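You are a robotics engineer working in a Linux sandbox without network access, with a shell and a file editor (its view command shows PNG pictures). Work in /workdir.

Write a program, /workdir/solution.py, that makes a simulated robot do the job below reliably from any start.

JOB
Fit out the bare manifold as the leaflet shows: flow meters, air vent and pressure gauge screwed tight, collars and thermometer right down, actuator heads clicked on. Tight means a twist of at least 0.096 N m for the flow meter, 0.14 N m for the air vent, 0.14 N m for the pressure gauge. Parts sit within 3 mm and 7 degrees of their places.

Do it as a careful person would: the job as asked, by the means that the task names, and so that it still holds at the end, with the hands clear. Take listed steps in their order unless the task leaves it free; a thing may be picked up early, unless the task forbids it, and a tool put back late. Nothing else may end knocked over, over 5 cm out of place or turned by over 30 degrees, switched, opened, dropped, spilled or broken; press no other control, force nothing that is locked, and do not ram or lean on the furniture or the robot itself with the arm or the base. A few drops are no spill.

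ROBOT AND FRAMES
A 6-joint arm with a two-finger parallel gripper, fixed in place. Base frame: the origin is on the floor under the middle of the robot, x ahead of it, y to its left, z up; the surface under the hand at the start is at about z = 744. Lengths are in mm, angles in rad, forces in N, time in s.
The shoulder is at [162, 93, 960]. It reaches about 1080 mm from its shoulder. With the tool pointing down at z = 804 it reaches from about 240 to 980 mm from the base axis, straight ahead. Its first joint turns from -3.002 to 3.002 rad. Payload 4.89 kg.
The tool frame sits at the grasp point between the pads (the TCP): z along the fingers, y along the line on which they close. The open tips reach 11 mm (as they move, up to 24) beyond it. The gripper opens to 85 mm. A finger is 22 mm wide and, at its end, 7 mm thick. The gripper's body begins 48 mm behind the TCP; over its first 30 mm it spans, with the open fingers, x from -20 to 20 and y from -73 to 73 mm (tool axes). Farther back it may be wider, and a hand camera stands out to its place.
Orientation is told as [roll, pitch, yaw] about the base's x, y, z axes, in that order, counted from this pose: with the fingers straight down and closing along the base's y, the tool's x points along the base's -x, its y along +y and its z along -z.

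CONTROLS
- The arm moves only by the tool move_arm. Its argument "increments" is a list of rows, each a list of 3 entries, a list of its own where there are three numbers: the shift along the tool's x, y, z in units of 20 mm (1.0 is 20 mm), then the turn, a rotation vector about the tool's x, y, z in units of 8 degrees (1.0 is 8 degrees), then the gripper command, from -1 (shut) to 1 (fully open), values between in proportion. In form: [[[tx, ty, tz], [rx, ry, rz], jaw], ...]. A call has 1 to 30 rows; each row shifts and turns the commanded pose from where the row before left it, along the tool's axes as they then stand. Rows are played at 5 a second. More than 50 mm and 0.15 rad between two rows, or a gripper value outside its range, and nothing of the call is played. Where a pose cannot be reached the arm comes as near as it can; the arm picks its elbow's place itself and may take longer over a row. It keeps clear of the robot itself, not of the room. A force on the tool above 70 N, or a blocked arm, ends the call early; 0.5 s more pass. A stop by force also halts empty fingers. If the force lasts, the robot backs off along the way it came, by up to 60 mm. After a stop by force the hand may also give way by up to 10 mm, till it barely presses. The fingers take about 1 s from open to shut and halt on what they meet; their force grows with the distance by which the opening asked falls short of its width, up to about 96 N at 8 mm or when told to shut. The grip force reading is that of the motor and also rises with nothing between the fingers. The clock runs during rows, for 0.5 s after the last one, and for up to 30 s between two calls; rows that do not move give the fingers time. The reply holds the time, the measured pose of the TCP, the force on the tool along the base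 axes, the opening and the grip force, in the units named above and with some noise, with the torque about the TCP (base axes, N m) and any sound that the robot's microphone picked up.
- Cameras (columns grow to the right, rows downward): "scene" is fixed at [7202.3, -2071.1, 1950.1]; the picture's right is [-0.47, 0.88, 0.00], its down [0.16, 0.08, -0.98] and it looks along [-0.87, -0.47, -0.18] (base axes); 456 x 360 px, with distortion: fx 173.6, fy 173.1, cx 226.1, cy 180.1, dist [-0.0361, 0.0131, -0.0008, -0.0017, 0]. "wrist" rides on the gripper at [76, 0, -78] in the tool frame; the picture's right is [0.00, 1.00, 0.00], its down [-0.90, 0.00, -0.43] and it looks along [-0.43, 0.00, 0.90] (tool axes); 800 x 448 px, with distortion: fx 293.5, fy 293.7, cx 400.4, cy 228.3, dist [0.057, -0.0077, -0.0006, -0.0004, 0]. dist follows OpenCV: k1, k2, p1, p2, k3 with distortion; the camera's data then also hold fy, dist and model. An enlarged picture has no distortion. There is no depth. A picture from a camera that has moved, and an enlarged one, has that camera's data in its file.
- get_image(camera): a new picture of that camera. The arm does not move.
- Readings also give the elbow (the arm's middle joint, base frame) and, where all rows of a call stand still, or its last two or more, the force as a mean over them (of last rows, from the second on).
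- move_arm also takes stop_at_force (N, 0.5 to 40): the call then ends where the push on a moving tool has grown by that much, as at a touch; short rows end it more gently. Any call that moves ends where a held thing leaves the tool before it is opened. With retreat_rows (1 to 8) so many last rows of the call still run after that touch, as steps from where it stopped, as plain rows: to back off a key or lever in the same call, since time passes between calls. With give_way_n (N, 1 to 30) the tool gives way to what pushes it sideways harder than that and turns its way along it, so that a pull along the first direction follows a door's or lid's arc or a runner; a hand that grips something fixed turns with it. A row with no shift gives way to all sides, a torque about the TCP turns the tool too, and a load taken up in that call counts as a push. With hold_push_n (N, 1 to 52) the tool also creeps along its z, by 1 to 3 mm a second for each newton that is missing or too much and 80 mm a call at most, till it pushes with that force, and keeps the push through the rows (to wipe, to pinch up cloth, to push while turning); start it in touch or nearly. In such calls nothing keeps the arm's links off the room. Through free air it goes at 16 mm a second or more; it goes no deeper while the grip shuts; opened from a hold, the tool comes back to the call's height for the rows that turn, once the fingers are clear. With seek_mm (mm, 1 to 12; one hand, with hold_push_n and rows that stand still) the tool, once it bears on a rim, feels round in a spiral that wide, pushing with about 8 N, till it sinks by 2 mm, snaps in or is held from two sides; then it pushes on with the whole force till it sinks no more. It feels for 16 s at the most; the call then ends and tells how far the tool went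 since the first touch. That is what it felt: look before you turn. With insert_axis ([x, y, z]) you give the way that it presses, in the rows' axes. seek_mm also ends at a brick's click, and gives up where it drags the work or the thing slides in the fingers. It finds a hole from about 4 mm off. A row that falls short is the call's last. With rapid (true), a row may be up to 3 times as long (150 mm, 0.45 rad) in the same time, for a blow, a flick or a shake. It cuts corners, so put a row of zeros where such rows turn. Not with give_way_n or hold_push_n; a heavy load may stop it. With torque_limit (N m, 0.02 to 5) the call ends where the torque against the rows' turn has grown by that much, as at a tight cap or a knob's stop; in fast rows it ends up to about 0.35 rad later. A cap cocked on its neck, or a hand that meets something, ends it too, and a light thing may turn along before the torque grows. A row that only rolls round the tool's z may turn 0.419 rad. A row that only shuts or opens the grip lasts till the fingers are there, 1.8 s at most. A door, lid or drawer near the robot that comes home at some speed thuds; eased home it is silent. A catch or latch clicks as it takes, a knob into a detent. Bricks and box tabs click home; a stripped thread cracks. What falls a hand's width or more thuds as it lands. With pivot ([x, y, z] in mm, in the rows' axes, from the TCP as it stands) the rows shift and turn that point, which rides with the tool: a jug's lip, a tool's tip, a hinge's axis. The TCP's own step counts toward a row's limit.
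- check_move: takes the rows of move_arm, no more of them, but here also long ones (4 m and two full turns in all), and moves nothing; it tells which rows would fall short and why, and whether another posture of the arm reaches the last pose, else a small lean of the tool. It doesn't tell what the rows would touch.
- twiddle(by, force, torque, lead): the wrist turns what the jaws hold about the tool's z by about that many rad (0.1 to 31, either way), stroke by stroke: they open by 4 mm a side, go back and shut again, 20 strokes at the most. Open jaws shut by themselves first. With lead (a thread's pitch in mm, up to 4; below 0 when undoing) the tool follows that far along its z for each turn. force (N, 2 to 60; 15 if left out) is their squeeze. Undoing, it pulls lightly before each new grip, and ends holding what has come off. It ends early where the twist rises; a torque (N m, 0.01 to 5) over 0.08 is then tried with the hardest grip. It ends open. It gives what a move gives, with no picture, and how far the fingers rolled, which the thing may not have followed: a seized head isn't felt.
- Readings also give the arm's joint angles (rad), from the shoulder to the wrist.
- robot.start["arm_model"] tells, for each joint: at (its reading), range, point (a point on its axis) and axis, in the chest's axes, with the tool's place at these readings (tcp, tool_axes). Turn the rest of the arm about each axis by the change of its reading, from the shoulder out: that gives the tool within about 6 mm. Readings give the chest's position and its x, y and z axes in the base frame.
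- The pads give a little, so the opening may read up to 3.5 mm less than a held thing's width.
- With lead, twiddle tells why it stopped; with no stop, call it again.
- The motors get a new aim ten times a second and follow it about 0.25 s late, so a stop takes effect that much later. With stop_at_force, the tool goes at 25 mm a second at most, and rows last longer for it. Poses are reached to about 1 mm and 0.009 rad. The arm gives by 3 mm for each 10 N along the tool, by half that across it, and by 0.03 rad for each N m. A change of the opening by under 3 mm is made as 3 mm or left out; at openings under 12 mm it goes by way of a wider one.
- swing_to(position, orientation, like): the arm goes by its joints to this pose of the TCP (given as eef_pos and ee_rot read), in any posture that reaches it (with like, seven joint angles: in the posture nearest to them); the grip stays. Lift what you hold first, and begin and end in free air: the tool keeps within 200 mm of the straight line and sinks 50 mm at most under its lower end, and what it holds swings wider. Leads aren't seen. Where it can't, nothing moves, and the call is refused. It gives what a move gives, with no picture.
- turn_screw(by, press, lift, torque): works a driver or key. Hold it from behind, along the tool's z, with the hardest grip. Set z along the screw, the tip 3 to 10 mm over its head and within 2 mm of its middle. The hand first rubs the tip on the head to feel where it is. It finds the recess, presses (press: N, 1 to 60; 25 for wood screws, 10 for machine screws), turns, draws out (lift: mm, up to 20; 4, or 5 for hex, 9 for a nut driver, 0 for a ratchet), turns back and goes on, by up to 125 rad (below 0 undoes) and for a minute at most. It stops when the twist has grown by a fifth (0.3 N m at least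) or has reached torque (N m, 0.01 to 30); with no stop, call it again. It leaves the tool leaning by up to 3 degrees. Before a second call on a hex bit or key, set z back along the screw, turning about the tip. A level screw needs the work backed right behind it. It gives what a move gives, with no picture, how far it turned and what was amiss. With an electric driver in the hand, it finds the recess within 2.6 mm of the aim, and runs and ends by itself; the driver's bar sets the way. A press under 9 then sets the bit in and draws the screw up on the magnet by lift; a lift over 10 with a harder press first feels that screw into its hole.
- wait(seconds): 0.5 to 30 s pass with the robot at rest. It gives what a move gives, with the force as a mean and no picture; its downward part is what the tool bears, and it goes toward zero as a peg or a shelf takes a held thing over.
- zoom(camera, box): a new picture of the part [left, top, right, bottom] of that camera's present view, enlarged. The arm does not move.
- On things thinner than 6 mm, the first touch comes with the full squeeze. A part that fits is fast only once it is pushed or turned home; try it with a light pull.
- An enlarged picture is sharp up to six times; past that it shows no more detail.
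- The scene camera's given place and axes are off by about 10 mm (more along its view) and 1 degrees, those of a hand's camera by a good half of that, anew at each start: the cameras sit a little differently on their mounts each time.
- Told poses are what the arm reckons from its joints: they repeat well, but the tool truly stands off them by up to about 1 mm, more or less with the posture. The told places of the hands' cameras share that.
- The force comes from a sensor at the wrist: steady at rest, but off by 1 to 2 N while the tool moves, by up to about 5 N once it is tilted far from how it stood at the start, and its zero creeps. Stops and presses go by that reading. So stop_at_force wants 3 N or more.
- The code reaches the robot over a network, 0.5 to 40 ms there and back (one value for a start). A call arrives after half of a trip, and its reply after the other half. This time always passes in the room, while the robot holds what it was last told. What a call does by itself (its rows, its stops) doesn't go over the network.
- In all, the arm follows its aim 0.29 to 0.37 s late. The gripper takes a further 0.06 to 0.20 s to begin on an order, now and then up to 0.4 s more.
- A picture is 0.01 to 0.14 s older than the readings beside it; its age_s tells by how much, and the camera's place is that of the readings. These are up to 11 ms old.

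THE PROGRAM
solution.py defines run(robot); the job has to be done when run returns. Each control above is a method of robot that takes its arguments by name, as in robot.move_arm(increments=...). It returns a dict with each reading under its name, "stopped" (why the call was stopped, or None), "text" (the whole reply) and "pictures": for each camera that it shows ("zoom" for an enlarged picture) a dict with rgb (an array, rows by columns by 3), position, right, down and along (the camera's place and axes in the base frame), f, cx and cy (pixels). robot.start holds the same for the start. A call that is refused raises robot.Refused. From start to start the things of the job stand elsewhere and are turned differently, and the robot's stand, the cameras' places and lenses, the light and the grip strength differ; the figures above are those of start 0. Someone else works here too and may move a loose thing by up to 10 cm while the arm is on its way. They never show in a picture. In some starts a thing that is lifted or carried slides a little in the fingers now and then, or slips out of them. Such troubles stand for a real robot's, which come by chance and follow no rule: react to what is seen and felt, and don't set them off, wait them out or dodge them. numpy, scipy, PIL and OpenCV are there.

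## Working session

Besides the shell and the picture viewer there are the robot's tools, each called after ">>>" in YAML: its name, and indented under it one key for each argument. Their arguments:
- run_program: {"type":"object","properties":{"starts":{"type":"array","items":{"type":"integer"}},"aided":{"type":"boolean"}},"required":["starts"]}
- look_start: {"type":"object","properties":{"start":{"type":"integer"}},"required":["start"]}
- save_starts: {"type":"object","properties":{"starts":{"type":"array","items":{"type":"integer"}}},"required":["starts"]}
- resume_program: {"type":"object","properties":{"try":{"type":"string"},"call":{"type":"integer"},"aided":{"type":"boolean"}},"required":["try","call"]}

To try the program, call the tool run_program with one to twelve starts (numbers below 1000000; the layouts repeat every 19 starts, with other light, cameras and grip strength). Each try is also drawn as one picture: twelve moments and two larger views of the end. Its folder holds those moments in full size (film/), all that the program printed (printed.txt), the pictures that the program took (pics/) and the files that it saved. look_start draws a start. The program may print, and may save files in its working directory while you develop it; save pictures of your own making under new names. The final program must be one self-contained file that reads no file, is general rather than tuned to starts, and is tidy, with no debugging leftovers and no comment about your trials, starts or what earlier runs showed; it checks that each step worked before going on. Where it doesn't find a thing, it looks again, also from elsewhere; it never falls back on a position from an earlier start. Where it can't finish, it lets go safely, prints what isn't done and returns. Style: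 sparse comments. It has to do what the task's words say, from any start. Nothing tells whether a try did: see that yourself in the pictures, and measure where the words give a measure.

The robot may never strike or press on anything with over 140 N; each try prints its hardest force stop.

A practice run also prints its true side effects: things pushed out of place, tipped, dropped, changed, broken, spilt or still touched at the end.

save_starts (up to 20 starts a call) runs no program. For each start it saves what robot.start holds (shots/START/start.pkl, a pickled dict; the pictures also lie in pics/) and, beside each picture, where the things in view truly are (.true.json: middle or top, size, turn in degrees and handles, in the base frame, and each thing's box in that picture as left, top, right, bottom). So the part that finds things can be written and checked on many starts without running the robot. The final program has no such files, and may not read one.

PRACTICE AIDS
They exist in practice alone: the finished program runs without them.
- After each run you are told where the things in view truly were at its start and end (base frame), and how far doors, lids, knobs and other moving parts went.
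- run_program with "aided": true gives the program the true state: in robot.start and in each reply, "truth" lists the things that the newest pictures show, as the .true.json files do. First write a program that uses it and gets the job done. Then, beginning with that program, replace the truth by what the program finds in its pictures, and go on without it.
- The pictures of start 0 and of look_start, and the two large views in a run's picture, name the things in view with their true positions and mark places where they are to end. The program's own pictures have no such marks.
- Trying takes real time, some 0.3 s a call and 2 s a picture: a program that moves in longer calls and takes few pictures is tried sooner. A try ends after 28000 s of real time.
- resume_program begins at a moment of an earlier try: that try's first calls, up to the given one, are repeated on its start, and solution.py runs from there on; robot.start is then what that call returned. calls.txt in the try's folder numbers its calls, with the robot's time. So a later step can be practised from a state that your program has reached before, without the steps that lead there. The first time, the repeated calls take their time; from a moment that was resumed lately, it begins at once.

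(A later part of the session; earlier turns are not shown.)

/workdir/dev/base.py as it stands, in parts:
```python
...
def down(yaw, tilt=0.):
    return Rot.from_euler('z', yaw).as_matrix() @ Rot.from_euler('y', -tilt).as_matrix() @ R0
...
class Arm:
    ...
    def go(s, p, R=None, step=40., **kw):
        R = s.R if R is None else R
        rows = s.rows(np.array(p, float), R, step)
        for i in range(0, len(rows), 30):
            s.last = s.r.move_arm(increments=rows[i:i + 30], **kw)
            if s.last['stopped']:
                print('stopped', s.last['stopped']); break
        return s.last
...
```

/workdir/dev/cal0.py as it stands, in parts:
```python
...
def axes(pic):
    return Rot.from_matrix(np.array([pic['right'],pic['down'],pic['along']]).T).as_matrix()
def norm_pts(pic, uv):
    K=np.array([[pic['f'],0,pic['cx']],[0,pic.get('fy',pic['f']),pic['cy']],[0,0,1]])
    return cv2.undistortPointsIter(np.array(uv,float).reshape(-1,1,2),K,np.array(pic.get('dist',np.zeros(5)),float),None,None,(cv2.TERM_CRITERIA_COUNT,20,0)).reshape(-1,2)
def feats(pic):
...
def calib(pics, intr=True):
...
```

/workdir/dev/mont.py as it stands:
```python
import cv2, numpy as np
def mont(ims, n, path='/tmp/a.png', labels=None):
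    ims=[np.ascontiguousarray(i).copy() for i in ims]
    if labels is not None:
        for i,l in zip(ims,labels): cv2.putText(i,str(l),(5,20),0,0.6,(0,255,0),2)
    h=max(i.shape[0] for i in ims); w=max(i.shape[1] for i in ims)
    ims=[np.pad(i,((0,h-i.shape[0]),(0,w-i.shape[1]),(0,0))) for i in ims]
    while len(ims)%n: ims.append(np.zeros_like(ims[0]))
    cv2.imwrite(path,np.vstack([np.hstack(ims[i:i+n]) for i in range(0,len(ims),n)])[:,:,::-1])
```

```bash
cd /workdir/dev && sed -i 's/np.array(uv,float).reshape(-1,1,2),K/np.array(uv,float).reshape(-1,1,2)+0.5,K/' cal0.py && cat > meas.py <<'EOF'
from cal0 import *
from mont import mont
import os
L=pickle.load(open('../runs/005_start0/log.pkl','rb'))
if not os.path.exists('x0.npy'):
    x,X=calib([L[i]['pic'] for i in [0,1,2,3,4,5,6]+list(range(7,53,2))],False); np.save('x0.npy',x)
x=np.load('x0.npy')
class V:
    def __init__(s,pic):
        s.pic=pic; A=axes(pic); s.C=pic['position']+A@x[3:6]; s.A=A@Rot.from_rotvec(x[:3]).as_matrix()
        s.f=np.array([pic['f'],pic.get('fy',pic['f'])]); s.c=np.array([pic['cx'],pic['cy']])-0.5
    def proj(s,P):
        d=(np.array(P)-s.C)@s.A
        return d[...,:2]/d[...,2:]*s.f+s.c
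    def ray(s,uv,flip=True):
        uv=np.array(uv,float)
        if flip: uv=np.array([799,447])-uv
        v=s.A@np.r_[(uv-s.c)/s.f,1]; return v/np.linalg.norm(v)
Vs={i:V(l['pic']) for i,l in enumerate(L)}
def tri(obs):
    H=0;g=0
    for i,uv in obs.items():
        v=Vs[i].ray(uv); Q=np.eye(3)-np.outer(v,v); H=H+Q; g=g+Q@Vs[i].C
    P=np.linalg.solve(H,g)
    return P,[np.round(np.linalg.norm(np.array([799,447])-Vs[i].proj(P)-uv),1).item() for i,uv in obs.items()]
if __name__=='__main__':
    pts=dict(pocket=[(252,103),(1068,78),(217,609),(1203,500)],m1=[(366,102),(1169,89),(295,576),(1262,554)],m2=[(466,95),(1259,83),(348,538),(1328,592)],m3=[(565,88),(1348,77),(391,506),(1414,641)],
      vent=[(682,80),(1450,72),(431,476),(1549,718)],v1=[(379,290),(1181,262),(441,665),(1134,651)],v2=[(480,282),(1281,254),(482,614),(1195,707)],v3=[(577,275),(1381,247),(513,572),(1274,781)],g=[(698,266),(1502,242),(545,534)],
      b1=[(197,383),(968,422),(96,800)],b2=[(750,344),(1587,372),(616,587)],b3=[(204,73),None,None,(1200,577)],red=[(159,129),(979,128),(133,749),(1150,524)],blue=[(173,301),(960,301),(298,880),(1045,594)],
      s1=[(218,358),(995,392),None,(1011,667)],s2=[(723,322),(1553,347),(596,591)],s3=[(222,90),None,(133,786)])
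    pts['b1']=[(197,383),(968,422),None,(985,663)]; pts['b3']=[(204,73),None,(96,800)]
    O=[(0,0),(800,0),(0,448),(800,448)]
    R={}
    for k,v in pts.items():
        P,e=tri({i:np.array(p)-o for i,p,o in zip((8,10,12,14),v,O) if p}); R[k]=P; print(k,P,e)
    u=R['vent']-R['pocket']; u[2]=0; u/=np.linalg.norm(u); M=np.array([u,np.cross([0,0,1],u),[0,0,1]])
    print(np.degrees(np.arctan2(u[1],u[0])))
    for k in R: print(k,M@(R[k]-np.r_[R['m2'][:2],744]))
EOF
python3 meas.py
```

```text
23703 8194 epi [0.187 0.465 0.169] [ -5.151   3.037 -14.479] [-0. -0. -0.]
1028 ba  [0.172 0.455 0.182] [ -5.155   2.954 -14.56 ] [-0. -0. -0.] med 0.34807231997663723
  sd [0.008 0.008 0.008 0.063 0.068 0.069 0.    0.    0.   ]
  per view mean err [0.04, 0.05, 0.03, 0.23, 0.06, 0.04, 0.04, 0.11, 0.08, 0.17, 0.27, 0.16, 0.06, 0.16, 0.18, 0.36, 0.19, 0.03, 0.09, 0.02, 0.1, 0.08, 0.02, 0.02, 0.04, 0.06, 0.12, 0.03, 0.1, 0.2]
pocket [ 610.937 -319.709  868.323] [1.4, 0.2, 1.6, 0.8]
m1 [ 573.605 -362.927  853.422] [1.3, 0.9, 1.1, 0.4]
m2 [ 538.786 -402.888  853.391] [1.3, 0.6, 1.2, 1.0]
m3 [ 503.877 -443.36   853.43 ] [1.4, 1.3, 1.4, 1.1]
vent [ 462.957 -490.942  852.915] [0.7, 1.4, 1.0, 2.4]
v1 [ 500.313 -300.107  829.633] [2.1, 1.0, 1.0, 0.6]
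v2 [ 466.117 -339.977  829.077] [1.3, 0.3, 1.9, 1.3]
v3 [ 432.01  -379.675  828.762] [1.2, 0.9, 1.3, 2.1]
g [ 387.882 -429.682  824.446] [1.7, 0.2, 0.9]
b1 [ 539.323 -176.625  764.529] [1.1, 2.3, 1.0]
b2 [ 313.757 -434.92   761.931] [0.5, 0.7, 0.3]
b3 [ 693.016 -306.84   756.745] [1.2, 1.6]
red [ 649.595 -271.93   828.279] [4.9, 1.1, 5.4, 4.2]
blue [ 577.202 -211.439  805.462] [3.4, 6.8, 12.6, 4.4]
s1 [ 541.746 -194.277  761.896] [0.1, 0.9, 0.6]
s2 [ 332.606 -434.003  761.358] [0.7, 0.8, 0.7]
s3 [ 672.26  -308.102  761.935] [0.7, 0.9]
-130.83352698240282
pocket [-110.111    0.202  124.323]
m1 [-53.002   0.216 109.422]
m2 [  0.      0.    109.391]
m3 [ 53.447   0.05  109.43 ]
vent [116.205   0.202 108.915]
v1 [-52.61  -96.314  85.633]
v2 [ -0.084 -96.118  85.077]
v3 [ 52.254 -95.966  84.762]
g [118.943 -96.657  80.446]
b1 [-171.545 -147.539   20.529]
b2 [ 171.375 -149.316   17.931]
b3 [-173.517   53.89    12.745]
red [-171.538   -1.79    84.279]
blue [-169.972  -96.116   61.462]
s1 [-159.773 -134.164   17.896]
s2 [ 158.355 -135.654   17.358]
s3 [-158.99    39.011   17.935]/workdir/dev/cal0.py:42: RuntimeWarning: invalid value encountered in divide
  return 293*(n1*v2).sum(1)/np.sqrt((n1**2).sum(1)+(n2**2).sum(1))
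```

```bash
cd /workdir/dev && cat > prof.py <<'EOF'
from meas import *
class Lathe:
    def __init__(s, pts):
        s.q=np.array(pts,float); s.a=s.q[:-1]; s.d=np.diff(s.q,axis=0); s.len=np.linalg.norm(s.d,axis=1)
        s.n=np.c_[s.d[:,1],-s.d[:,0]]/s.len[:,None]; s.c=(s.n*s.a).sum(1)
    def hit(s,o,D):
        nr,nz=s.n.T; k=s.c-nz*o[2]; m=D[:,2:]*nz
        A=nr**2*(D[:,:2]**2).sum(1,keepdims=True)-m**2
        B=nr**2*(D[:,:2]@o[:2])[:,None]+k*m
        C=nr**2*(o[:2]@o[:2])-k**2
        root=np.sqrt(np.maximum(B*B-A*C,0)); A=np.where(abs(A)<1e-12,1e-12,A)
        t=np.array([-B-root,-B+root])/A
        r=np.hypot(o[0]+t*D[:,:1],o[1]+t*D[:,1:2])-s.a[:,0]; z=o[2]+t*D[:,2:]-s.a[:,1]
        u=(r*s.d[:,0]+z*s.d[:,1])/s.len**2
        t=np.where((abs(r*nr+z*nz)<0.01)&(u>=0)&(u<=1),t,np.inf).min(0)
        return t.min(1),t.argmin(1)
    def edges(s,o,step=1.5):
        out=[]
        rho=np.hypot(*o[:2]); ph0=np.arctan2(o[1],o[0])
        for i in range(len(s.a)):
            if s.a[i,0]>0:
                ph=np.linspace(0,2*np.pi,max(8,int(6.28*s.a[i,0]/step)),endpoint=False)
                out.append(np.c_[ph*0+i,ph,ph*0])
            if abs(s.n[i,0])>0.01:
                c=(s.c[i]-s.n[i,1]*o[2])/(s.n[i,0]*rho)
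                if abs(c)<1:
                    n=max(1,int(s.len[i]/step)); u=(np.arange(n)+.5)/n
                    for sg in(-1,1): out.append(np.c_[i+u,u*0+ph0+sg*np.arccos(c),u*0+1])
        E=np.vstack(out); P=s.at(E)
        t,_=s.hit(o,P-o)
        return E[(1-t)*np.linalg.norm(P-o,axis=1)<0.2]
    def at(s,E):
        r=np.interp(E[:,0],np.arange(len(s.q)),s.q[:,0]); z=np.interp(E[:,0],np.arange(len(s.q)),s.q[:,1])
        return np.c_[r*np.cos(E[:,1]),r*np.sin(E[:,1]),z]
def frame(ax):
    ax=np.array(ax)/np.linalg.norm(ax); u=np.cross([0.6,0.3,0.5],ax); u/=np.linalg.norm(u); return np.c_[u,np.cross(ax,u),ax]
def fitprof(fn,p0,pos,ax,views,free_ax=False,wins=(12,8,5,3,2,2),fixz=True):
    p0=np.array(p0,float); F=frame(ax); u=np.zeros(len(p0)+5)
    def st(u):
        return Lathe(fn(*(p0+u[5:]))),pos+u[:3]*[1,1,not fixz],F@Rot.from_rotvec(np.r_[u[3:5],0]*0.03*free_ax).as_matrix()
    ims={i:cv2.GaussianBlur(np.sqrt(Vs[i].pic['rgb'].astype(np.float32)),(0,0),0.7) for i in views}
    for w in wins:
        la,P,Rm=st(u); obs=[]
        for i in views:
            v=Vs[i]; E=la.edges(Rm.T@(v.C-P))
            uv=v.proj(P+la.at(E)@Rm.T); E2=E+np.c_[E[:,2]*.01,(1-E[:,2])*.01,E[:,2]*0]
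            t=v.proj(P+la.at(E2)@Rm.T)-uv; n=np.c_[t[:,1],-t[:,0]]/np.linalg.norm(t,axis=1,keepdims=True)
            k=np.arange(-w-.5,w+.51,.25); S=(uv[:,None]+n[:,None]*k[:,None]).astype(np.float32)
            pr=cv2.remap(ims[i],S[...,0],S[...,1],cv2.INTER_CUBIC)
            g=np.linalg.norm(pr[:,4:]-pr[:,:-4],axis=2); k=k[2:-2]
            b=(g*np.exp(-.3*(k/w)**2)).argmax(1); ok=(g.max(1)>0.2)&(b>0)&(b<len(k)-1)
            obs.append((v,E[ok],(uv+n*k[b][:,None])[ok],n[ok]))
        def res(u):
            la,P,Rm=st(u)
            return np.concatenate([((v.proj(P+la.at(E)@Rm.T)-uv)*n).sum(1) for v,E,uv,n in obs]+[u*0.5])
        u=least_squares(res,u,loss='cauchy',f_scale=w/4).x
    la,P,Rm=st(u); print(P,Rm[:,2],np.round(la.q,1).tolist())
    out=[]
    for i in views:
        v=Vs[i]; im=v.pic['rgb'].copy(); uv=v.proj(P+la.at(la.edges(Rm.T@(v.C-P),1.5))@Rm.T)
        c=(uv.max(0)+uv.min(0))/2; k=330/(uv.max(0)-uv.min(0)).max()
        im=cv2.warpAffine(im,np.array([[k,0,190-k*c[0]],[0,k,190-k*c[1]]]),(380,380),flags=cv2.INTER_CUBIC)
        for q in (uv-c)*k+190: cv2.circle(im,tuple(np.round(q*8).astype(int)),7,(0,255,255),-1,cv2.LINE_AA,3)
        out.append(im[::-1,::-1])
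    return out
if __name__=='__main__':
    Z=[0,0,1]; o=[]
    o+=fitprof(lambda a,b,c,d,e,f,g:[(0,0),(7,0),(7,9.9),(12.8,9.9),(12.8,a),(b,a),(b,c),(d,c),(d,e),(f,g),(0,g)],[20,10,31,7.5,67,5.5,70.3],np.array([569,-132,763.]),Z,[16,18,20],wins=(5,3,2,2))
    o+=fitprof(lambda a,b,c,d,e:[(a,0.9),(a+.9,0),(b-.5,0),(b,.5),(b,c-d),(b-d,c),(a+e,c),(a,c-e),(a,0.9)],[10.3,14.5,13.4,.6,1],np.array([648,-105,744.]),Z,[22,24],wins=(5,3,2,2))
    o+=fitprof(lambda a,b,c,d,e,f,g,h:[(0,0),(6,0),(6,9.9),(9.2,9.9),(9.2,a),(b-4,a),(b,c),(b,d),(e,d),(e,f),(g,f),(g,h),(0,h)],[17,15.5,21,53,16.5,59,4,68.4],np.array([429,-580,763.]),Z,[26,28,30])
    o+=fitprof(lambda a,b,c,d,e:[(0,0),(5,0),(5,9.9),(7,9.9),(7,a),(b,a),(b,c),(d,e),(0,e)],[18,20,38.5,18,39.7],np.array([368,-543,763.]),Z,[32,34])
    o+=fitprof(lambda a,b,c,d,e,f,g:[(0,0),(a,0),(a,b),(c,d),(c,e),(f,g),(0,g)],[17,11,3.5,13,34,2,36.7],np.array([231,-456,744.]),Z,[36,38])
    hd=lambda a,b,c,d,e,f,g,h,i,j,k:[(0,12),(k,12),(k,0),(a,0),(a,b),(a,c),(d,e),(d,f),(g,h),(i,h),(i,j),(0,j)]
    o+=fitprof(hd,[18.5,1,8,20,11,46,16.5,50.5,7.5,53.6,15],np.array([174,-582,744.]),Z,[42,44,46],wins=(5,3,2,2))
    mont(o,5,'/tmp/a.png'); o=[]
    t=Vs[48].ray([799-210-290,447-180]+np.array([0,0]),False)
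    for yaw in (125+90,):
        ax=np.array([np.cos(np.radians(yaw)),np.sin(np.radians(yaw)),0])
    top=tri({48:(210+660-380,627-448),50:(210+1026-760,725-448)}); print(top)
    ax=top[0]-[270,-631,764]; ax/=np.linalg.norm(ax); print(ax)
    o+=fitprof(hd,[18.5,1,8,20,11,46,16.5,50.5,7.5,53.6,15],np.array([270,-631,764.])-27*ax,ax,[48,50,52],True,fixz=False)
    port=lambda a,b,c,d,e:[(a,-b),(a,-.5),(a-.5,0),(c+d,0),(c,-e),(c,-12)]
    for P,p in (([538.8,-402.9,853.4],[11.5,10,8,.8,.8]),([463,-490.9,853],[10,10,7,.8,.8]),([610.9,-319.7,868.3],[7,22,3.7,.6,.6]),([387.9,-429.7,824.4],[9.5,10,6,.8,.8])):
        o+=fitprof(port,p,np.array(P),Z,[8,10,12],fixz=False,wins=(2,2,1.5))
    o+=fitprof(lambda a,b,c,d:[(a,-b),(a,-.7),(a-.7,0),(c,0),(c,d),(0,d)],[14,10,2,4],np.array([466.1,-340,829]),Z,[8,12,14],fixz=False,wins=(3,2,2,1.5))
    mont(o,6,'/tmp/b.png')
EOF
python3 prof.py
```

```text
[ 569.459 -130.868  763.   ] [0. 0. 1.] [[0.0, 0.0], [7.0, 0.0], [7.0, 9.9], [12.8, 9.9], [12.8, 21.7], [9.8, 21.7], [9.8, 32.0], [7.7, 32.0], [7.7, 67.6], [5.8, 70.7], [0.0, 70.7]]
[ 648.633 -104.155  744.   ] [0. 0. 1.] [[10.6, 0.9], [11.5, 0.0], [14.6, 0.0], [15.1, 0.5], [15.1, 12.8], [14.8, 13.1], [11.9, 13.1], [10.6, 11.8], [10.6, 0.9]]
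[ 430.001 -580.05   763.   ] [0. 0. 1.] [[0.0, 0.0], [6.0, 0.0], [6.0, 9.9], [9.2, 9.9], [9.2, 18.1], [11.4, 18.1], [15.4, 22.0], [15.4, 51.9], [16.5, 51.9], [16.5, 58.3], [4.2, 58.3], [4.2, 68.6], [0.0, 68.6]]
[ 369.206 -543.268  763.   ] [0. 0. 1.] [[0.0, 0.0], [5.0, 0.0], [5.0, 9.9], [7.0, 9.9], [7.0, 18.4], [17.9, 18.4], [17.9, 40.2], [17.9, 40.2], [0.0, 40.2]]
[ 232.718 -456.285  744.   ] [0. 0. 1.] [[0.0, 0.0], [16.9, 0.0], [16.9, 11.2], [3.5, 13.2], [3.5, 32.8], [1.9, 36.4], [0.0, 36.4]]
[ 174.945 -582.458  744.   ] [0. 0. 1.] [[0.0, 12.0], [15.0, 12.0], [15.0, 0.0], [18.3, 0.0], [18.3, 0.2], [18.3, 8.3], [19.8, 10.3], [19.8, 44.3], [17.4, 49.5], [8.1, 49.5], [8.1, 52.8], [0.0, 52.8]]
(array([ 250.144, -647.765,  764.697]), [0.5, 0.6])
[-0.764 -0.645  0.027]
[ 291.397 -614.676  763.988] [-0.781 -0.624  0.004] [[0.0, 12.0], [15.1, 12.0], [15.1, 0.0], [18.4, 0.0], [18.4, -0.0], [18.4, 10.0], [19.8, 10.1], [19.8, 44.6], [17.2, 49.3], [8.2, 49.3], [8.2, 53.1], [0.0, 53.1]]
[ 538.808 -403.151  853.528] [0. 0. 1.] [[12.2, -11.1], [12.2, -0.5], [11.7, 0.0], [7.9, 0.0], [8.0, -0.9], [8.0, -12.0]]
[ 462.68  -490.428  853.788] [0. 0. 1.] [[10.1, -11.8], [10.1, -0.5], [9.6, 0.0], [7.1, 0.0], [6.5, -1.2], [6.5, -12.0]]
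[ 611.245 -319.432  867.923] [0. 0. 1.] [[7.7, -22.4], [7.7, -0.5], [7.2, 0.0], [3.7, 0.0], [4.0, -1.7], [4.0, -12.0]]
[ 387.447 -430.041  824.743] [0. 0. 1.] [[8.7, -11.6], [8.7, -0.5], [8.2, 0.0], [5.4, 0.0], [5.0, -0.9], [5.0, -12.0]]
[ 466.203 -339.953  828.22 ] [0. 0. 1.] [[13.9, -8.5], [13.9, -0.7], [13.2, 0.0], [1.5, 0.0], [1.5, 5.1], [0.0, 5.1]]
```

View /tmp/a.png

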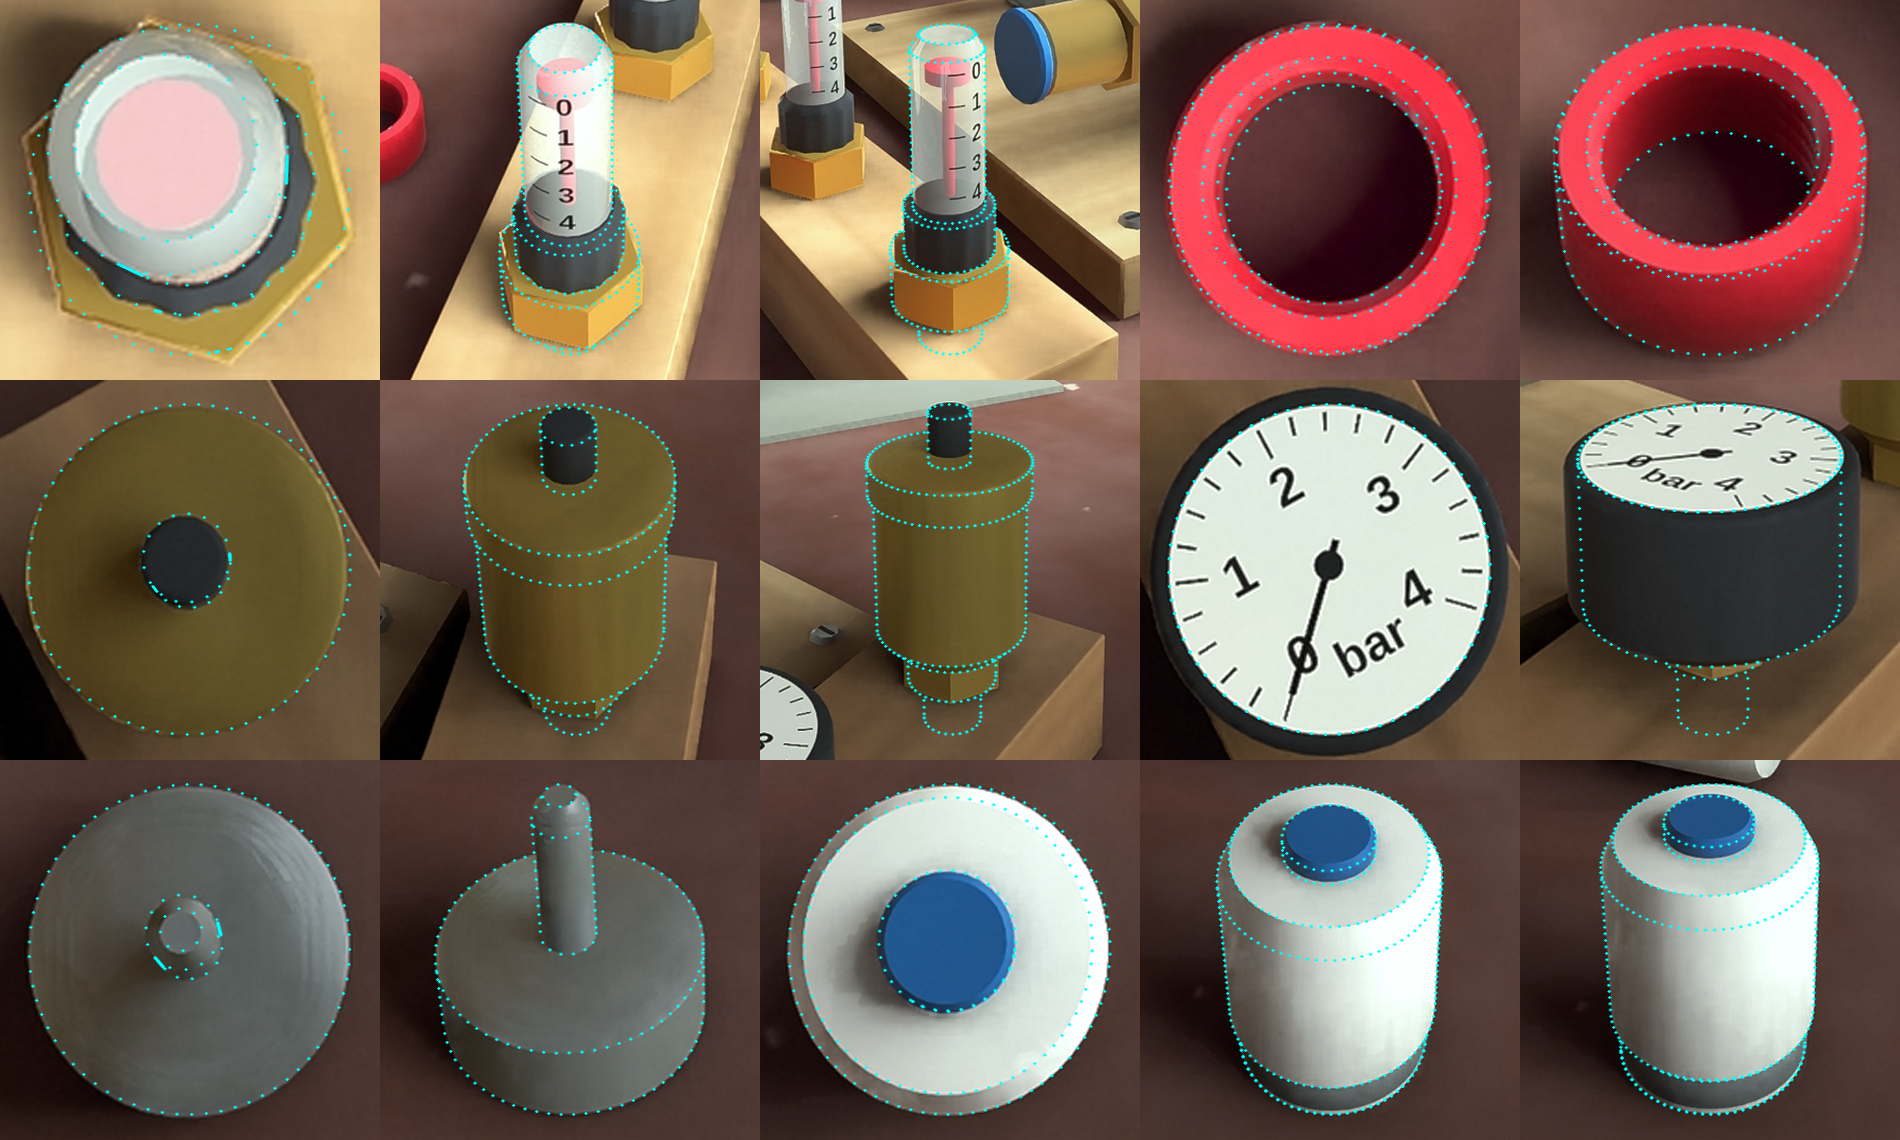

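View /tmp/b.png

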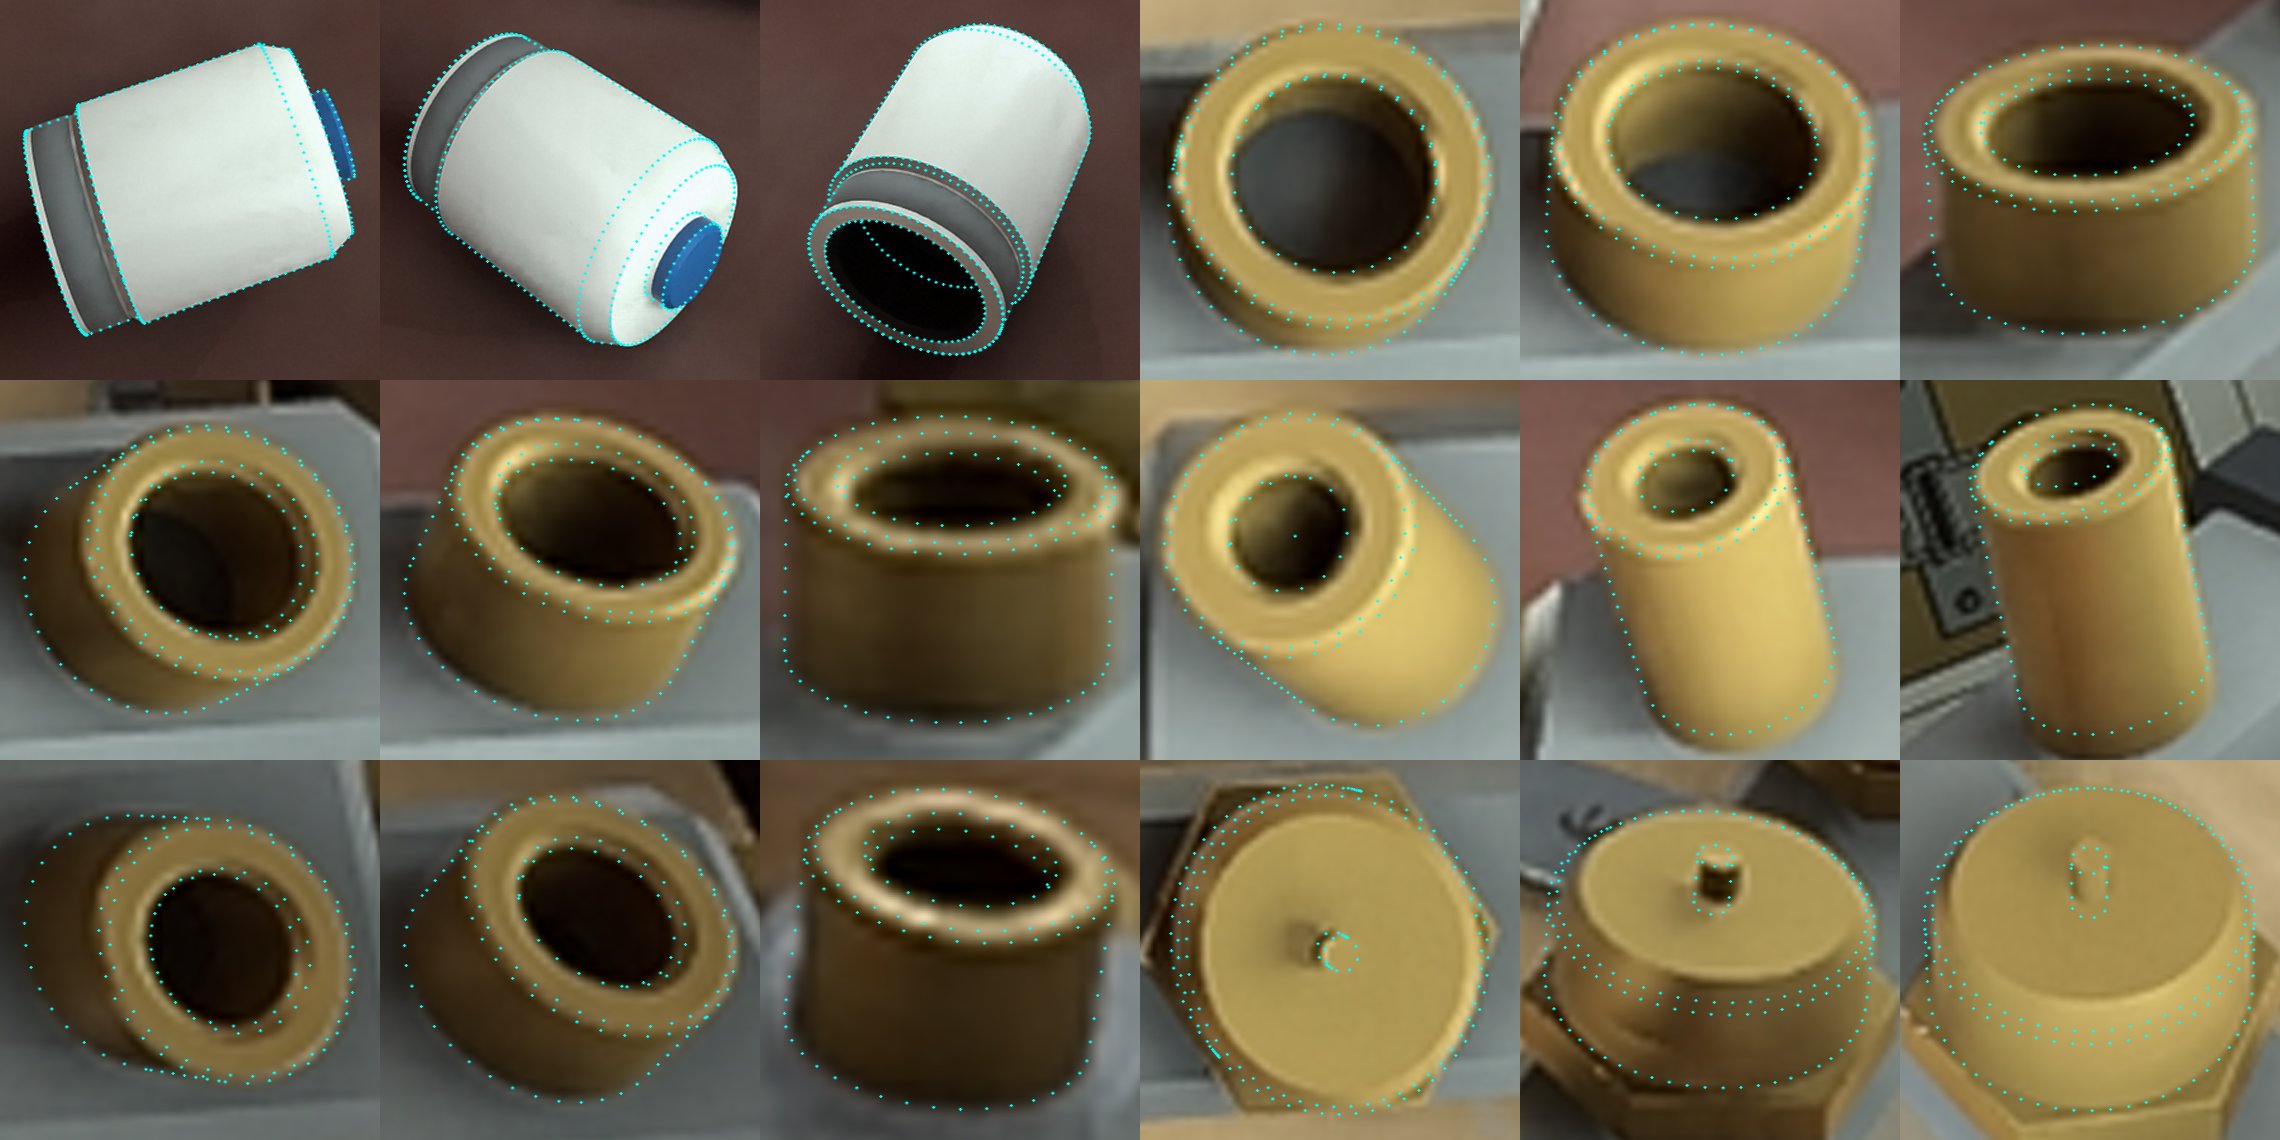

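```bash
cd /workdir && cat >> dev/base.py <<'EOF'
def show(tag, r):
    extra = [l for l in r['text'].split('\n') if not l.startswith(('clock', 'eef_pos', 'ee_rot', 'contact_force:', 'torque', 'finger_gap', 'grasp_force', 'joint', 'elbow', 'chest'))]
    print(tag, 't', r['clock'], r['eef_pos'], r['ee_rot'], 'F', r['contact_force'], 'T', r['torque'], 'gap', r['finger_gap'], r['grasp_force'], 'q6', r['joint angles'][-1], extra)
def jaw(a, mm, n=3):
    a.jaw = float(np.clip(mm / 42.5 - 1, -1, 1))
    a.last = a.r.move_arm(increments=[[[0, 0, 0], [0, 0, 0], a.jaw]] * n)
    return a.last
def snap(a, box=(250, 180, 550, 448)):
    return a.r.zoom(camera='wrist', box=list(box))
def fine(a, p, R, n=2):
    a.go(p, R)
    for i in range(n): a.go(p, R)
    return a.last
def still(a, n=3, **kw):
    a.last = a.r.move_arm(increments=[[[0, 0, 0], [0, 0, 0], a.jaw]] * n, **kw)
    return a.last
EOF
cat dev/base.py > solution.py; cat >> solution.py <<'EOF'
def run(robot):
    a = Arm(robot); d = np.radians
    R = down(d(-66))
    m = np.array([569.4, -131.2, 763.]); port = np.array([538.8, -403.1, 853.5])
    a.jaw = 0.05
    for i in range(4): show('above', a.go(m + [0, 0, 110], R))
    for i in range(3): show('still', still(a, 1))
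    show('x+.3', a.go(a.p + [0.3, 0, 0])); show('x+.3', a.go(a.p + [0.3, 0, 0])); show('x-.5', a.go(a.p - [0.5, 0, 0]))
    snap(a)
    show('down', a.go(m + [0, 0, 37], R, stop_at_force=8))
    show('down', a.go(m + [0, 0, 37], R))
    show('shut', jaw(a, 20, 1)); show('shut', still(a)); snap(a)
    show('up', a.go(a.p + [0, 0, 20], step=8)); show('up', a.go(a.p + [0, 0, 130])); snap(a)
    a.go(port + [0, 0, 100], R)
    show('over', fine(a, port + [0, 0, 42], R)); snap(a)
    show('in', a.go(port + [0, 0, 25], R, step=1.5, stop_at_force=5)); snap(a)
    show('still', still(a)); show('still', still(a))
    show('seek', still(a, 5, hold_push_n=8, seek_mm=3))
    for i in range(8):
        a.last = robot.twiddle(by=3.0, force=20, torque=0.16, lead=1.5); show('tw', a.last)
        if i == 0: print(a.last)
        snap(a)
        if a.last['stopped']: break
    jaw(a, 45); show('up', a.go(a.p + [0, 0, 80])); snap(a, (300, 100, 500, 350))
EOF
```

```text
(no output)
```

>>> run_program:
  starts: [0]
  aided: true

```text
start 0: the program ran to its end; ended at 162 s after 44 calls; force stops 0; side effects: none; picture: runs/006_start0/film.png
truly, at the start (base frame, mm): locking collar middle [759.0, -70.0, 751.0], turned -146.0 degrees; locking collar middle [648.0, -105.0, 751.0], turned -118.0 degrees; locking collar middle [778.0, -188.0, 751.0], turned -122.0 degrees; flow meter middle [569.0, -132.0, 798.0], turned -126.0 degrees; flow meter middle [622.0, -170.0, 798.0], turned -126.0 degrees; flow meter middle [675.0, -209.0, 798.0], turned -126.0 degrees; actuator head middle [349.0, -690.0, 764.0], turned 132.0 degrees; air vent middle [429.0, -580.0, 798.0], turned -121.0 degrees; pressure gauge middle [368.0, -543.0, 783.0], turned -121.0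 degrees; flow meter block middle [622.0, -170.0, 758.0], turned -36.0 degrees; gauge block middle [368.0, -543.0, 758.0], turned -31.0 degrees
truly, at the end (base frame, mm): flow meter middle [538.0, -404.0, 880.0], turned 33.0 degrees; actuator head middle [174.0, -582.0, 771.0], turned -125.0 degrees; actuator head middle [270.0, -631.0, 764.0], turned 125.0 degrees; actuator head middle [349.0, -690.0, 764.0], turned 132.0 degrees; air vent middle [429.0, -580.0, 798.0], turned -121.0 degrees; pressure gauge middle [368.0, -543.0, 783.0], turned -121.0 degrees; gauge block middle [368.0, -543.0, 758.0], turned -31.0 degrees; leaflet middle [842.0, -442.0, 881.0], turned -154.0 degrees
0, 'foot_top_z': [744.0, 757.0]}, {'name': 'flow meter', 'centre': [538.0, -404.0, 883.0], 'size': [28.0, 24.0, 70.0], 'yaw': 62.0, 'tilt': 0, 'foot_top_z': [847.0, 918.0]}, {'name': 'flow meter', 'centre': [622.0, -170.0, 798.0], 'size': [28.0, 24.0, 70.0], 'yaw': -126.0, 'tilt': 0, 'foot_top_z': [763.0, 834.0]}, {'name': 'flow meter', 'centre': [675.0, -209.0, 798.0], 'size': [28.0, 24.0, 70.0], 'yaw': -126.0, 'tilt': 0, 'foot_top_z': [763.0, 834.0]}, {'name': 'actuator head', 'centre': [349.0, -690.0, 764.0], 'size': [40.0, 40.0, 54.0], 'yaw': 132.0, 'tilt': 90, 'foot_top_z': [744.0, 784.0]}, {'name': 'air vent', 'centre': [429.0, -580.0, 798.0], 'size': [33.0, 33.0, 68.0], 'yaw': -121.0, 'tilt': 0, 'foot_top_z': [763.0, 832.0]}, {'name': 'pressure gauge', 'centre': [368.0, -543.0, 783.0], 'size': [40.0, 40.0, 40.0], 'yaw': -121.0, 'tilt': 0, 'foot_top_z': [763.0, 803.0]}, {'name': 'gauge block', 'centre': [368.0, -543.0, 758.0], 'size': [202.0, 43.0, 29.0], 'yaw': -31.0, 'tilt': 0, 'foot_top_z': [744.0, 773.0]}, {'name': 'flow meter block', 'centre': [622.0, -170.0, 758.0], 'size':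 [193.0, 43.0, 29.0], 'yaw': -36.0, 'tilt': 0, 'foot_top_z': [744.0, 773.0]}, {'name': 'leaflet', 'centre': [842.0, -442.0, 881.0], 'size': [433.0, 198.0, 273.0], 'yaw': -154.0, 'tilt': 0, 'foot_top_z': [744.0, 1017.0]}], 'pictures': {}}
tw t 70.3 [537.8, -403.4, 884.2] [0.009, -0.007, -2.967] F [0.5, 0.0, 0.0] T [-0.01, 0.05, -0.01] gap 35.6 0.2 q6 2.054 ['mean force: [0.28, 0.16, 0.01]', 'fingers rolled: 3.002', 'strokes: 3']
tw t 93.5 [538.6, -403.6, 883.7] [-0.01, -0.013, -2.831] F [0.3, 0.3, 0.4] T [-0.04, 0.06, -0.01] gap 35.6 0.4 q6 1.918 ['mean force: [0.44, 0.46, 0.23]', 'fingers rolled: 3.002', 'strokes: 3']
tw t 118.8 [538.3, -403.8, 883.3] [-0.012, -0.012, -2.696] F [0.3, -0.1, 0.5] T [0.02, 0.01, -0.01] gap 35.6 0.0 q6 1.782 ['mean force: [0.11, -0.02, 0.5]', 'fingers rolled: 3.002', 'strokes: 3']
tw t 144.3 [538.3, -403.7, 883.4] [-0.012, -0.01, -2.56] F [0.4, -0.4, 0.2] T [0.06, 0.07, -0.01] gap 35.6 0.6 q6 1.648 ['mean force: [0.35, 0.03, 0.2]', 'fingers rolled: 3.002', 'strokes: 3']
tw t 159.3 [539.5, -403.2, 883.1] [-0.021, -0.011, -2.564] F [0.4, 0.0, 0.2] T [0.01, 0.06, -0.01] gap 35.6 0.1 q6 1.653 ['mean force: [0.48, 0.04, 0.24]', 'fingers rolled: 0.681', 'strokes: 2', 'stopped: the twist at the wrist rose to the torque asked for']
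up t 162.2 [539.3, -403.1, 963.3] [-0.021, -0.011, -2.564] F [0.3, 0.0, 0.0] T [0.02, 0.05, -0.03] gap 45.6 0.1 q6 1.653 []
```

```bash
cd /workdir && cut -c1-700 runs/006_start0/printed.txt; cd dev; cat > zooms.py <<'EOF'
import sys,glob
from mont import *
fs=sorted(glob.glob(f'../runs/{sys.argv[1]}*/pics/*zoom.png'))
a,b=(int(sys.argv[2]),int(sys.argv[3])) if len(sys.argv)>2 else (0,99)
fs=fs[a:b]
mont([cv2.resize(cv2.imread(f)[::-1,::-1,::-1][:,130:670],None,fx=.6,fy=.6,interpolation=cv2.INTER_AREA) for f in fs],5,'/tmp/a.png',[f.split('/')[-1][:3] for f in fs])
EOF
python3 zooms.py 006
```

```text
above t 2.4 [569.6, -131.4, 872.5] [-0.005, 0.003, -1.157] F [0.2, 0.1, 0.2] T [-0.02, 0.0, 0.0] gap 45.2 0.2 q6 0.649 []
above t 3.3 [568.9, -130.5, 873.7] [0.005, -0.003, -1.148] F [0.5, -0.1, -0.1] T [0.04, 0.08, 0.01] gap 45.2 0.2 q6 0.639 []
above t 4.1 [569.5, -131.6, 872.8] [0.005, -0.003, -1.148] F [0.4, 0.4, 0.1] T [-0.02, 0.07, 0.0] gap 45.2 0.0 q6 0.637 []
above t 4.9 [569.6, -131.6, 872.9] [-0.004, 0.003, -1.157] F [0.3, -0.1, 0.2] T [0.03, 0.05, 0.01] gap 45.2 0.1 q6 0.648 []
still t 5.8 [569.6, -131.6, 872.9] [-0.004, 0.003, -1.157] F [0.2, 0.0, 0.1] T [0.02, 0.04, 0.02] gap 45.2 0.1 q6 0.648 ['mean force: [0.13, -0.11, 0.2]']
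still t 6.6 [569.6, -131.6, 872.8] [-0.004, 0.003, -1.157] F [0.1, -0.1, 0.1] T [0.03, 0.02, 0.02] gap 45.2 0.0 q6 0.648 ['mean force: [0.09, -0.1, 0.22]']
still t 7.4 [569.6, -131.6, 872.9] [-0.004, 0.003, -1.157] F [0.3, 0.0, 0.4] T [0.0, 0.05, 0.02] gap 45.2 0.6 q6 0.648 ['mean force: [0.11, -0.12, 0.21]']
x+.3 t 8.2 [569.6, -131.6, 872.9] [-0.004, 0.003, -1.157] F [0.1, -0.3, 0.1] T [0.07, 0.03, 0.01] gap 45.2 0.1 q6 0.648 []
x+.3 t 9.1 [570.5, -130.8, 872.8] [-0.004, 0.003, -1.157] F [0.3, 0.1, 0.1] T [0.01, 0.06, 0.0] gap 45.2 0.1 q6 0.649 []
x-.5 t 9.9 [569.5, -131.5, 872.9] [-0.004, 0.003, -1.157] F [0.3, -0.1, 0.4] T [0.0, 0.05, -0.02] gap 45.2 0.4 q6 0.648 []
down t 13.5 [569.1, -130.7, 799.6] [-0.003, 0.005, -1.148] F [0.4, 0.2, 0.7] T [-0.03, 0.05, 0.02] gap 45.2 0.2 q6 0.641 []
down t 14.3 [569.5, -131.5, 800.7] [0.005, -0.003, -1.157] F [0.2, 0.2, 0.1] T [-0.02, 0.03, 0.0] gap 45.2 0.6 q6 0.646 []
shut t 16.4 [569.5, -131.5, 800.6] [0.005, -0.003, -1.157] F [0.1, 0.6, 0.5] T [-0.06, -0.01, 0.01] gap 24.1 35.9 q6 0.646 ['mean force: [0.27, 0.49, 0.4]']
shut t 17.6 [569.5, -131.5, 800.6] [0.005, -0.003, -1.157] F [0.0, 0.4, 0.4] T [-0.03, 0.01, 0.01] gap 24.1 35.6 q6 0.646 ['mean force: [0.24, 0.5, 0.42]']
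up t 18.9 [569.5, -131.6, 820.5] [0.005, -0.003, -1.157] F [0.2, -0.2, -0.7] T [0.03, 0.03, -0.01] gap 24.1 35.6 q6 0.646 []
up t 20.3 [569.9, -130.8, 950.7] [0.005, -0.003, -1.157] F [-0.1, 0.2, -0.3] T [-0.02, -0.02, -0.02] gap 24.1 35.8 q6 0.648 []
over t 25.2 [538.9, -403.7, 895.3] [0.0, 0.0, -1.157] F [0.3, 0.2, -0.1] T [-0.02, 0.03, -0.01] gap 24.1 35.5 q6 0.241 []
stopped stopped in row 11: the force on the tool changed by as much as was asked; the commanded pose now lies on the row's line, as far along as the tool got
in t 27.9 [538.6, -403.8, 885.6] [0.0, 0.0, -1.149] F [0.1, 0.2, 0.3] T [0.02, 0.05, 0.01] gap 24.1 36.0 q6 0.232 ["stopped in row 11: the force on the tool changed by as much as was asked; the commanded pose now lies on the row's line, as far along as the tool got"]
still t 29.1 [538.6, -403.8, 885.6] [0.0, 0.0, -1.149] F [0.5, 0.5, -0.1] T [-0.06, 0.08, 0.0] gap 24.1 35.3 q6 0.232 ['mean force: [0.24, 0.18, 0.13]']
still t 30.4 [538.6, -403.8, 885.6] [0.0, 0.0, -1.149] F [0.2, 0.4, 0.2] T [-0.03, 0.04, 0.01] gap 24.1 35.8 q6 0.232 ['mean force: [0.29, 0.17, 0.14]']
seek t 35.4 [538.5, -403.7, 885.5] [0.002, -0.005, -1.148] F [1.3, 0.0, 1.3] T [-0.03, 0.05, -0.01] gap 24.1 35.7 q6 0.232 ['mean force: [-1.09, 0.53, 7.61]', 'the tool went since the first touch: [-0.1, 0.1, 0.0]', 'stopped in row 5: it sank and bears again, or is held from two sides; the commanded pose is now the measured one']
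tw t 52.9 [538.4, -403.4, 885.0] [0.002, -0.005, -2.06] F [0.1, 0.3, 0.1] T [-0.05, 0.02, -0.02] gap 35.6 0.0 q6 1.145 ['mean force: [0.0, 0.27, 0.24]', 'fingers rolled: 3.002', 'strokes: 3']
{'stopped': None, 'text': 'clock: 52.9\neef_pos: [538.4, -403.4, 885.0]\nee_rot: [0.002, -0.005, -2.06]\ncontact_force: [0.1, 0.3, 0.1]\nmean force: [0.0, 0.27, 0.24]\ntorque: [-0.05, 0.02, -0.02]\nfinger_gap: 35.6\ngrasp_force: 0.0\njoint angles: [-0.915, 0.447, 0.0, 1.709, 2.161, 1.576, 1.145]\nelbow: [177.9, -141.1, 1343.1]\nchest position: [-0.1, 0.2, 959.9]\nchest axes: [[1.0, 0.0, 0.0], [0.0, 1.0, 0.0], [0.0, 0.0, 1.0]]\nfingers rolled: 3.002\nstrokes: 3', 'clock': 52.9, 'eef_pos': [538.4, -403.4, 885.0], 'ee_rot': [0.002, -0.005, -2.06], 'contact_force': [0.1, 0.3, 0.1], 'mean force': [0.0, 0.27, 0.24], 'torque': [-0.05, 0.02, -0.02], 'finger_gap': 35.6, 'grasp_force': 0.0, 'joint ang
tw t 70.3 [537.8, -403.4, 884.2] [0.009, -0.007, -2.967] F [0.5, 0.0, 0.0] T [-0.01, 0.05, -0.01] gap 35.6 0.2 q6 2.054 ['mean force: [0.28, 0.16, 0.01]', 'fingers rolled: 3.002', 'strokes: 3']
tw t 93.5 [538.6, -403.6, 883.7] [-0.01, -0.013, -2.831] F [0.3, 0.3, 0.4] T [-0.04, 0.06, -0.01] gap 35.6 0.4 q6 1.918 ['mean force: [0.44, 0.46, 0.23]', 'fingers rolled: 3.002', 'strokes: 3']
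tw t 118.8 [538.3, -403.8, 883.3] [-0.012, -0.012, -2.696] F [0.3, -0.1, 0.5] T [0.02, 0.01, -0.01] gap 35.6 0.0 q6 1.782 ['mean force: [0.11, -0.02, 0.5]', 'fingers rolled: 3.002', 'strokes: 3']
tw t 144.3 [538.3, -403.7, 883.4] [-0.012, -0.01, -2.56] F [0.4, -0.4, 0.2] T [0.06, 0.07, -0.01] gap 35.6 0.6 q6 1.648 ['mean force: [0.35, 0.03, 0.2]', 'fingers rolled: 3.002', 'strokes: 3']
tw t 159.3 [539.5, -403.2, 883.1] [-0.021, -0.011, -2.564] F [0.4, 0.0, 0.2] T [0.01, 0.06, -0.01] gap 35.6 0.1 q6 1.653 ['mean force: [0.48, 0.04, 0.24]', 'fingers rolled: 0.681', 'strokes: 2', 'stopped: the twist at the wrist rose to the torque asked for']
up t 162.2 [539.3, -403.1, 963.3] [-0.021, -0.011, -2.564] F [0.3, 0.0, 0.0] T [0.02, 0.05, -0.03] gap 45.6 0.1 q6 1.653 []
```

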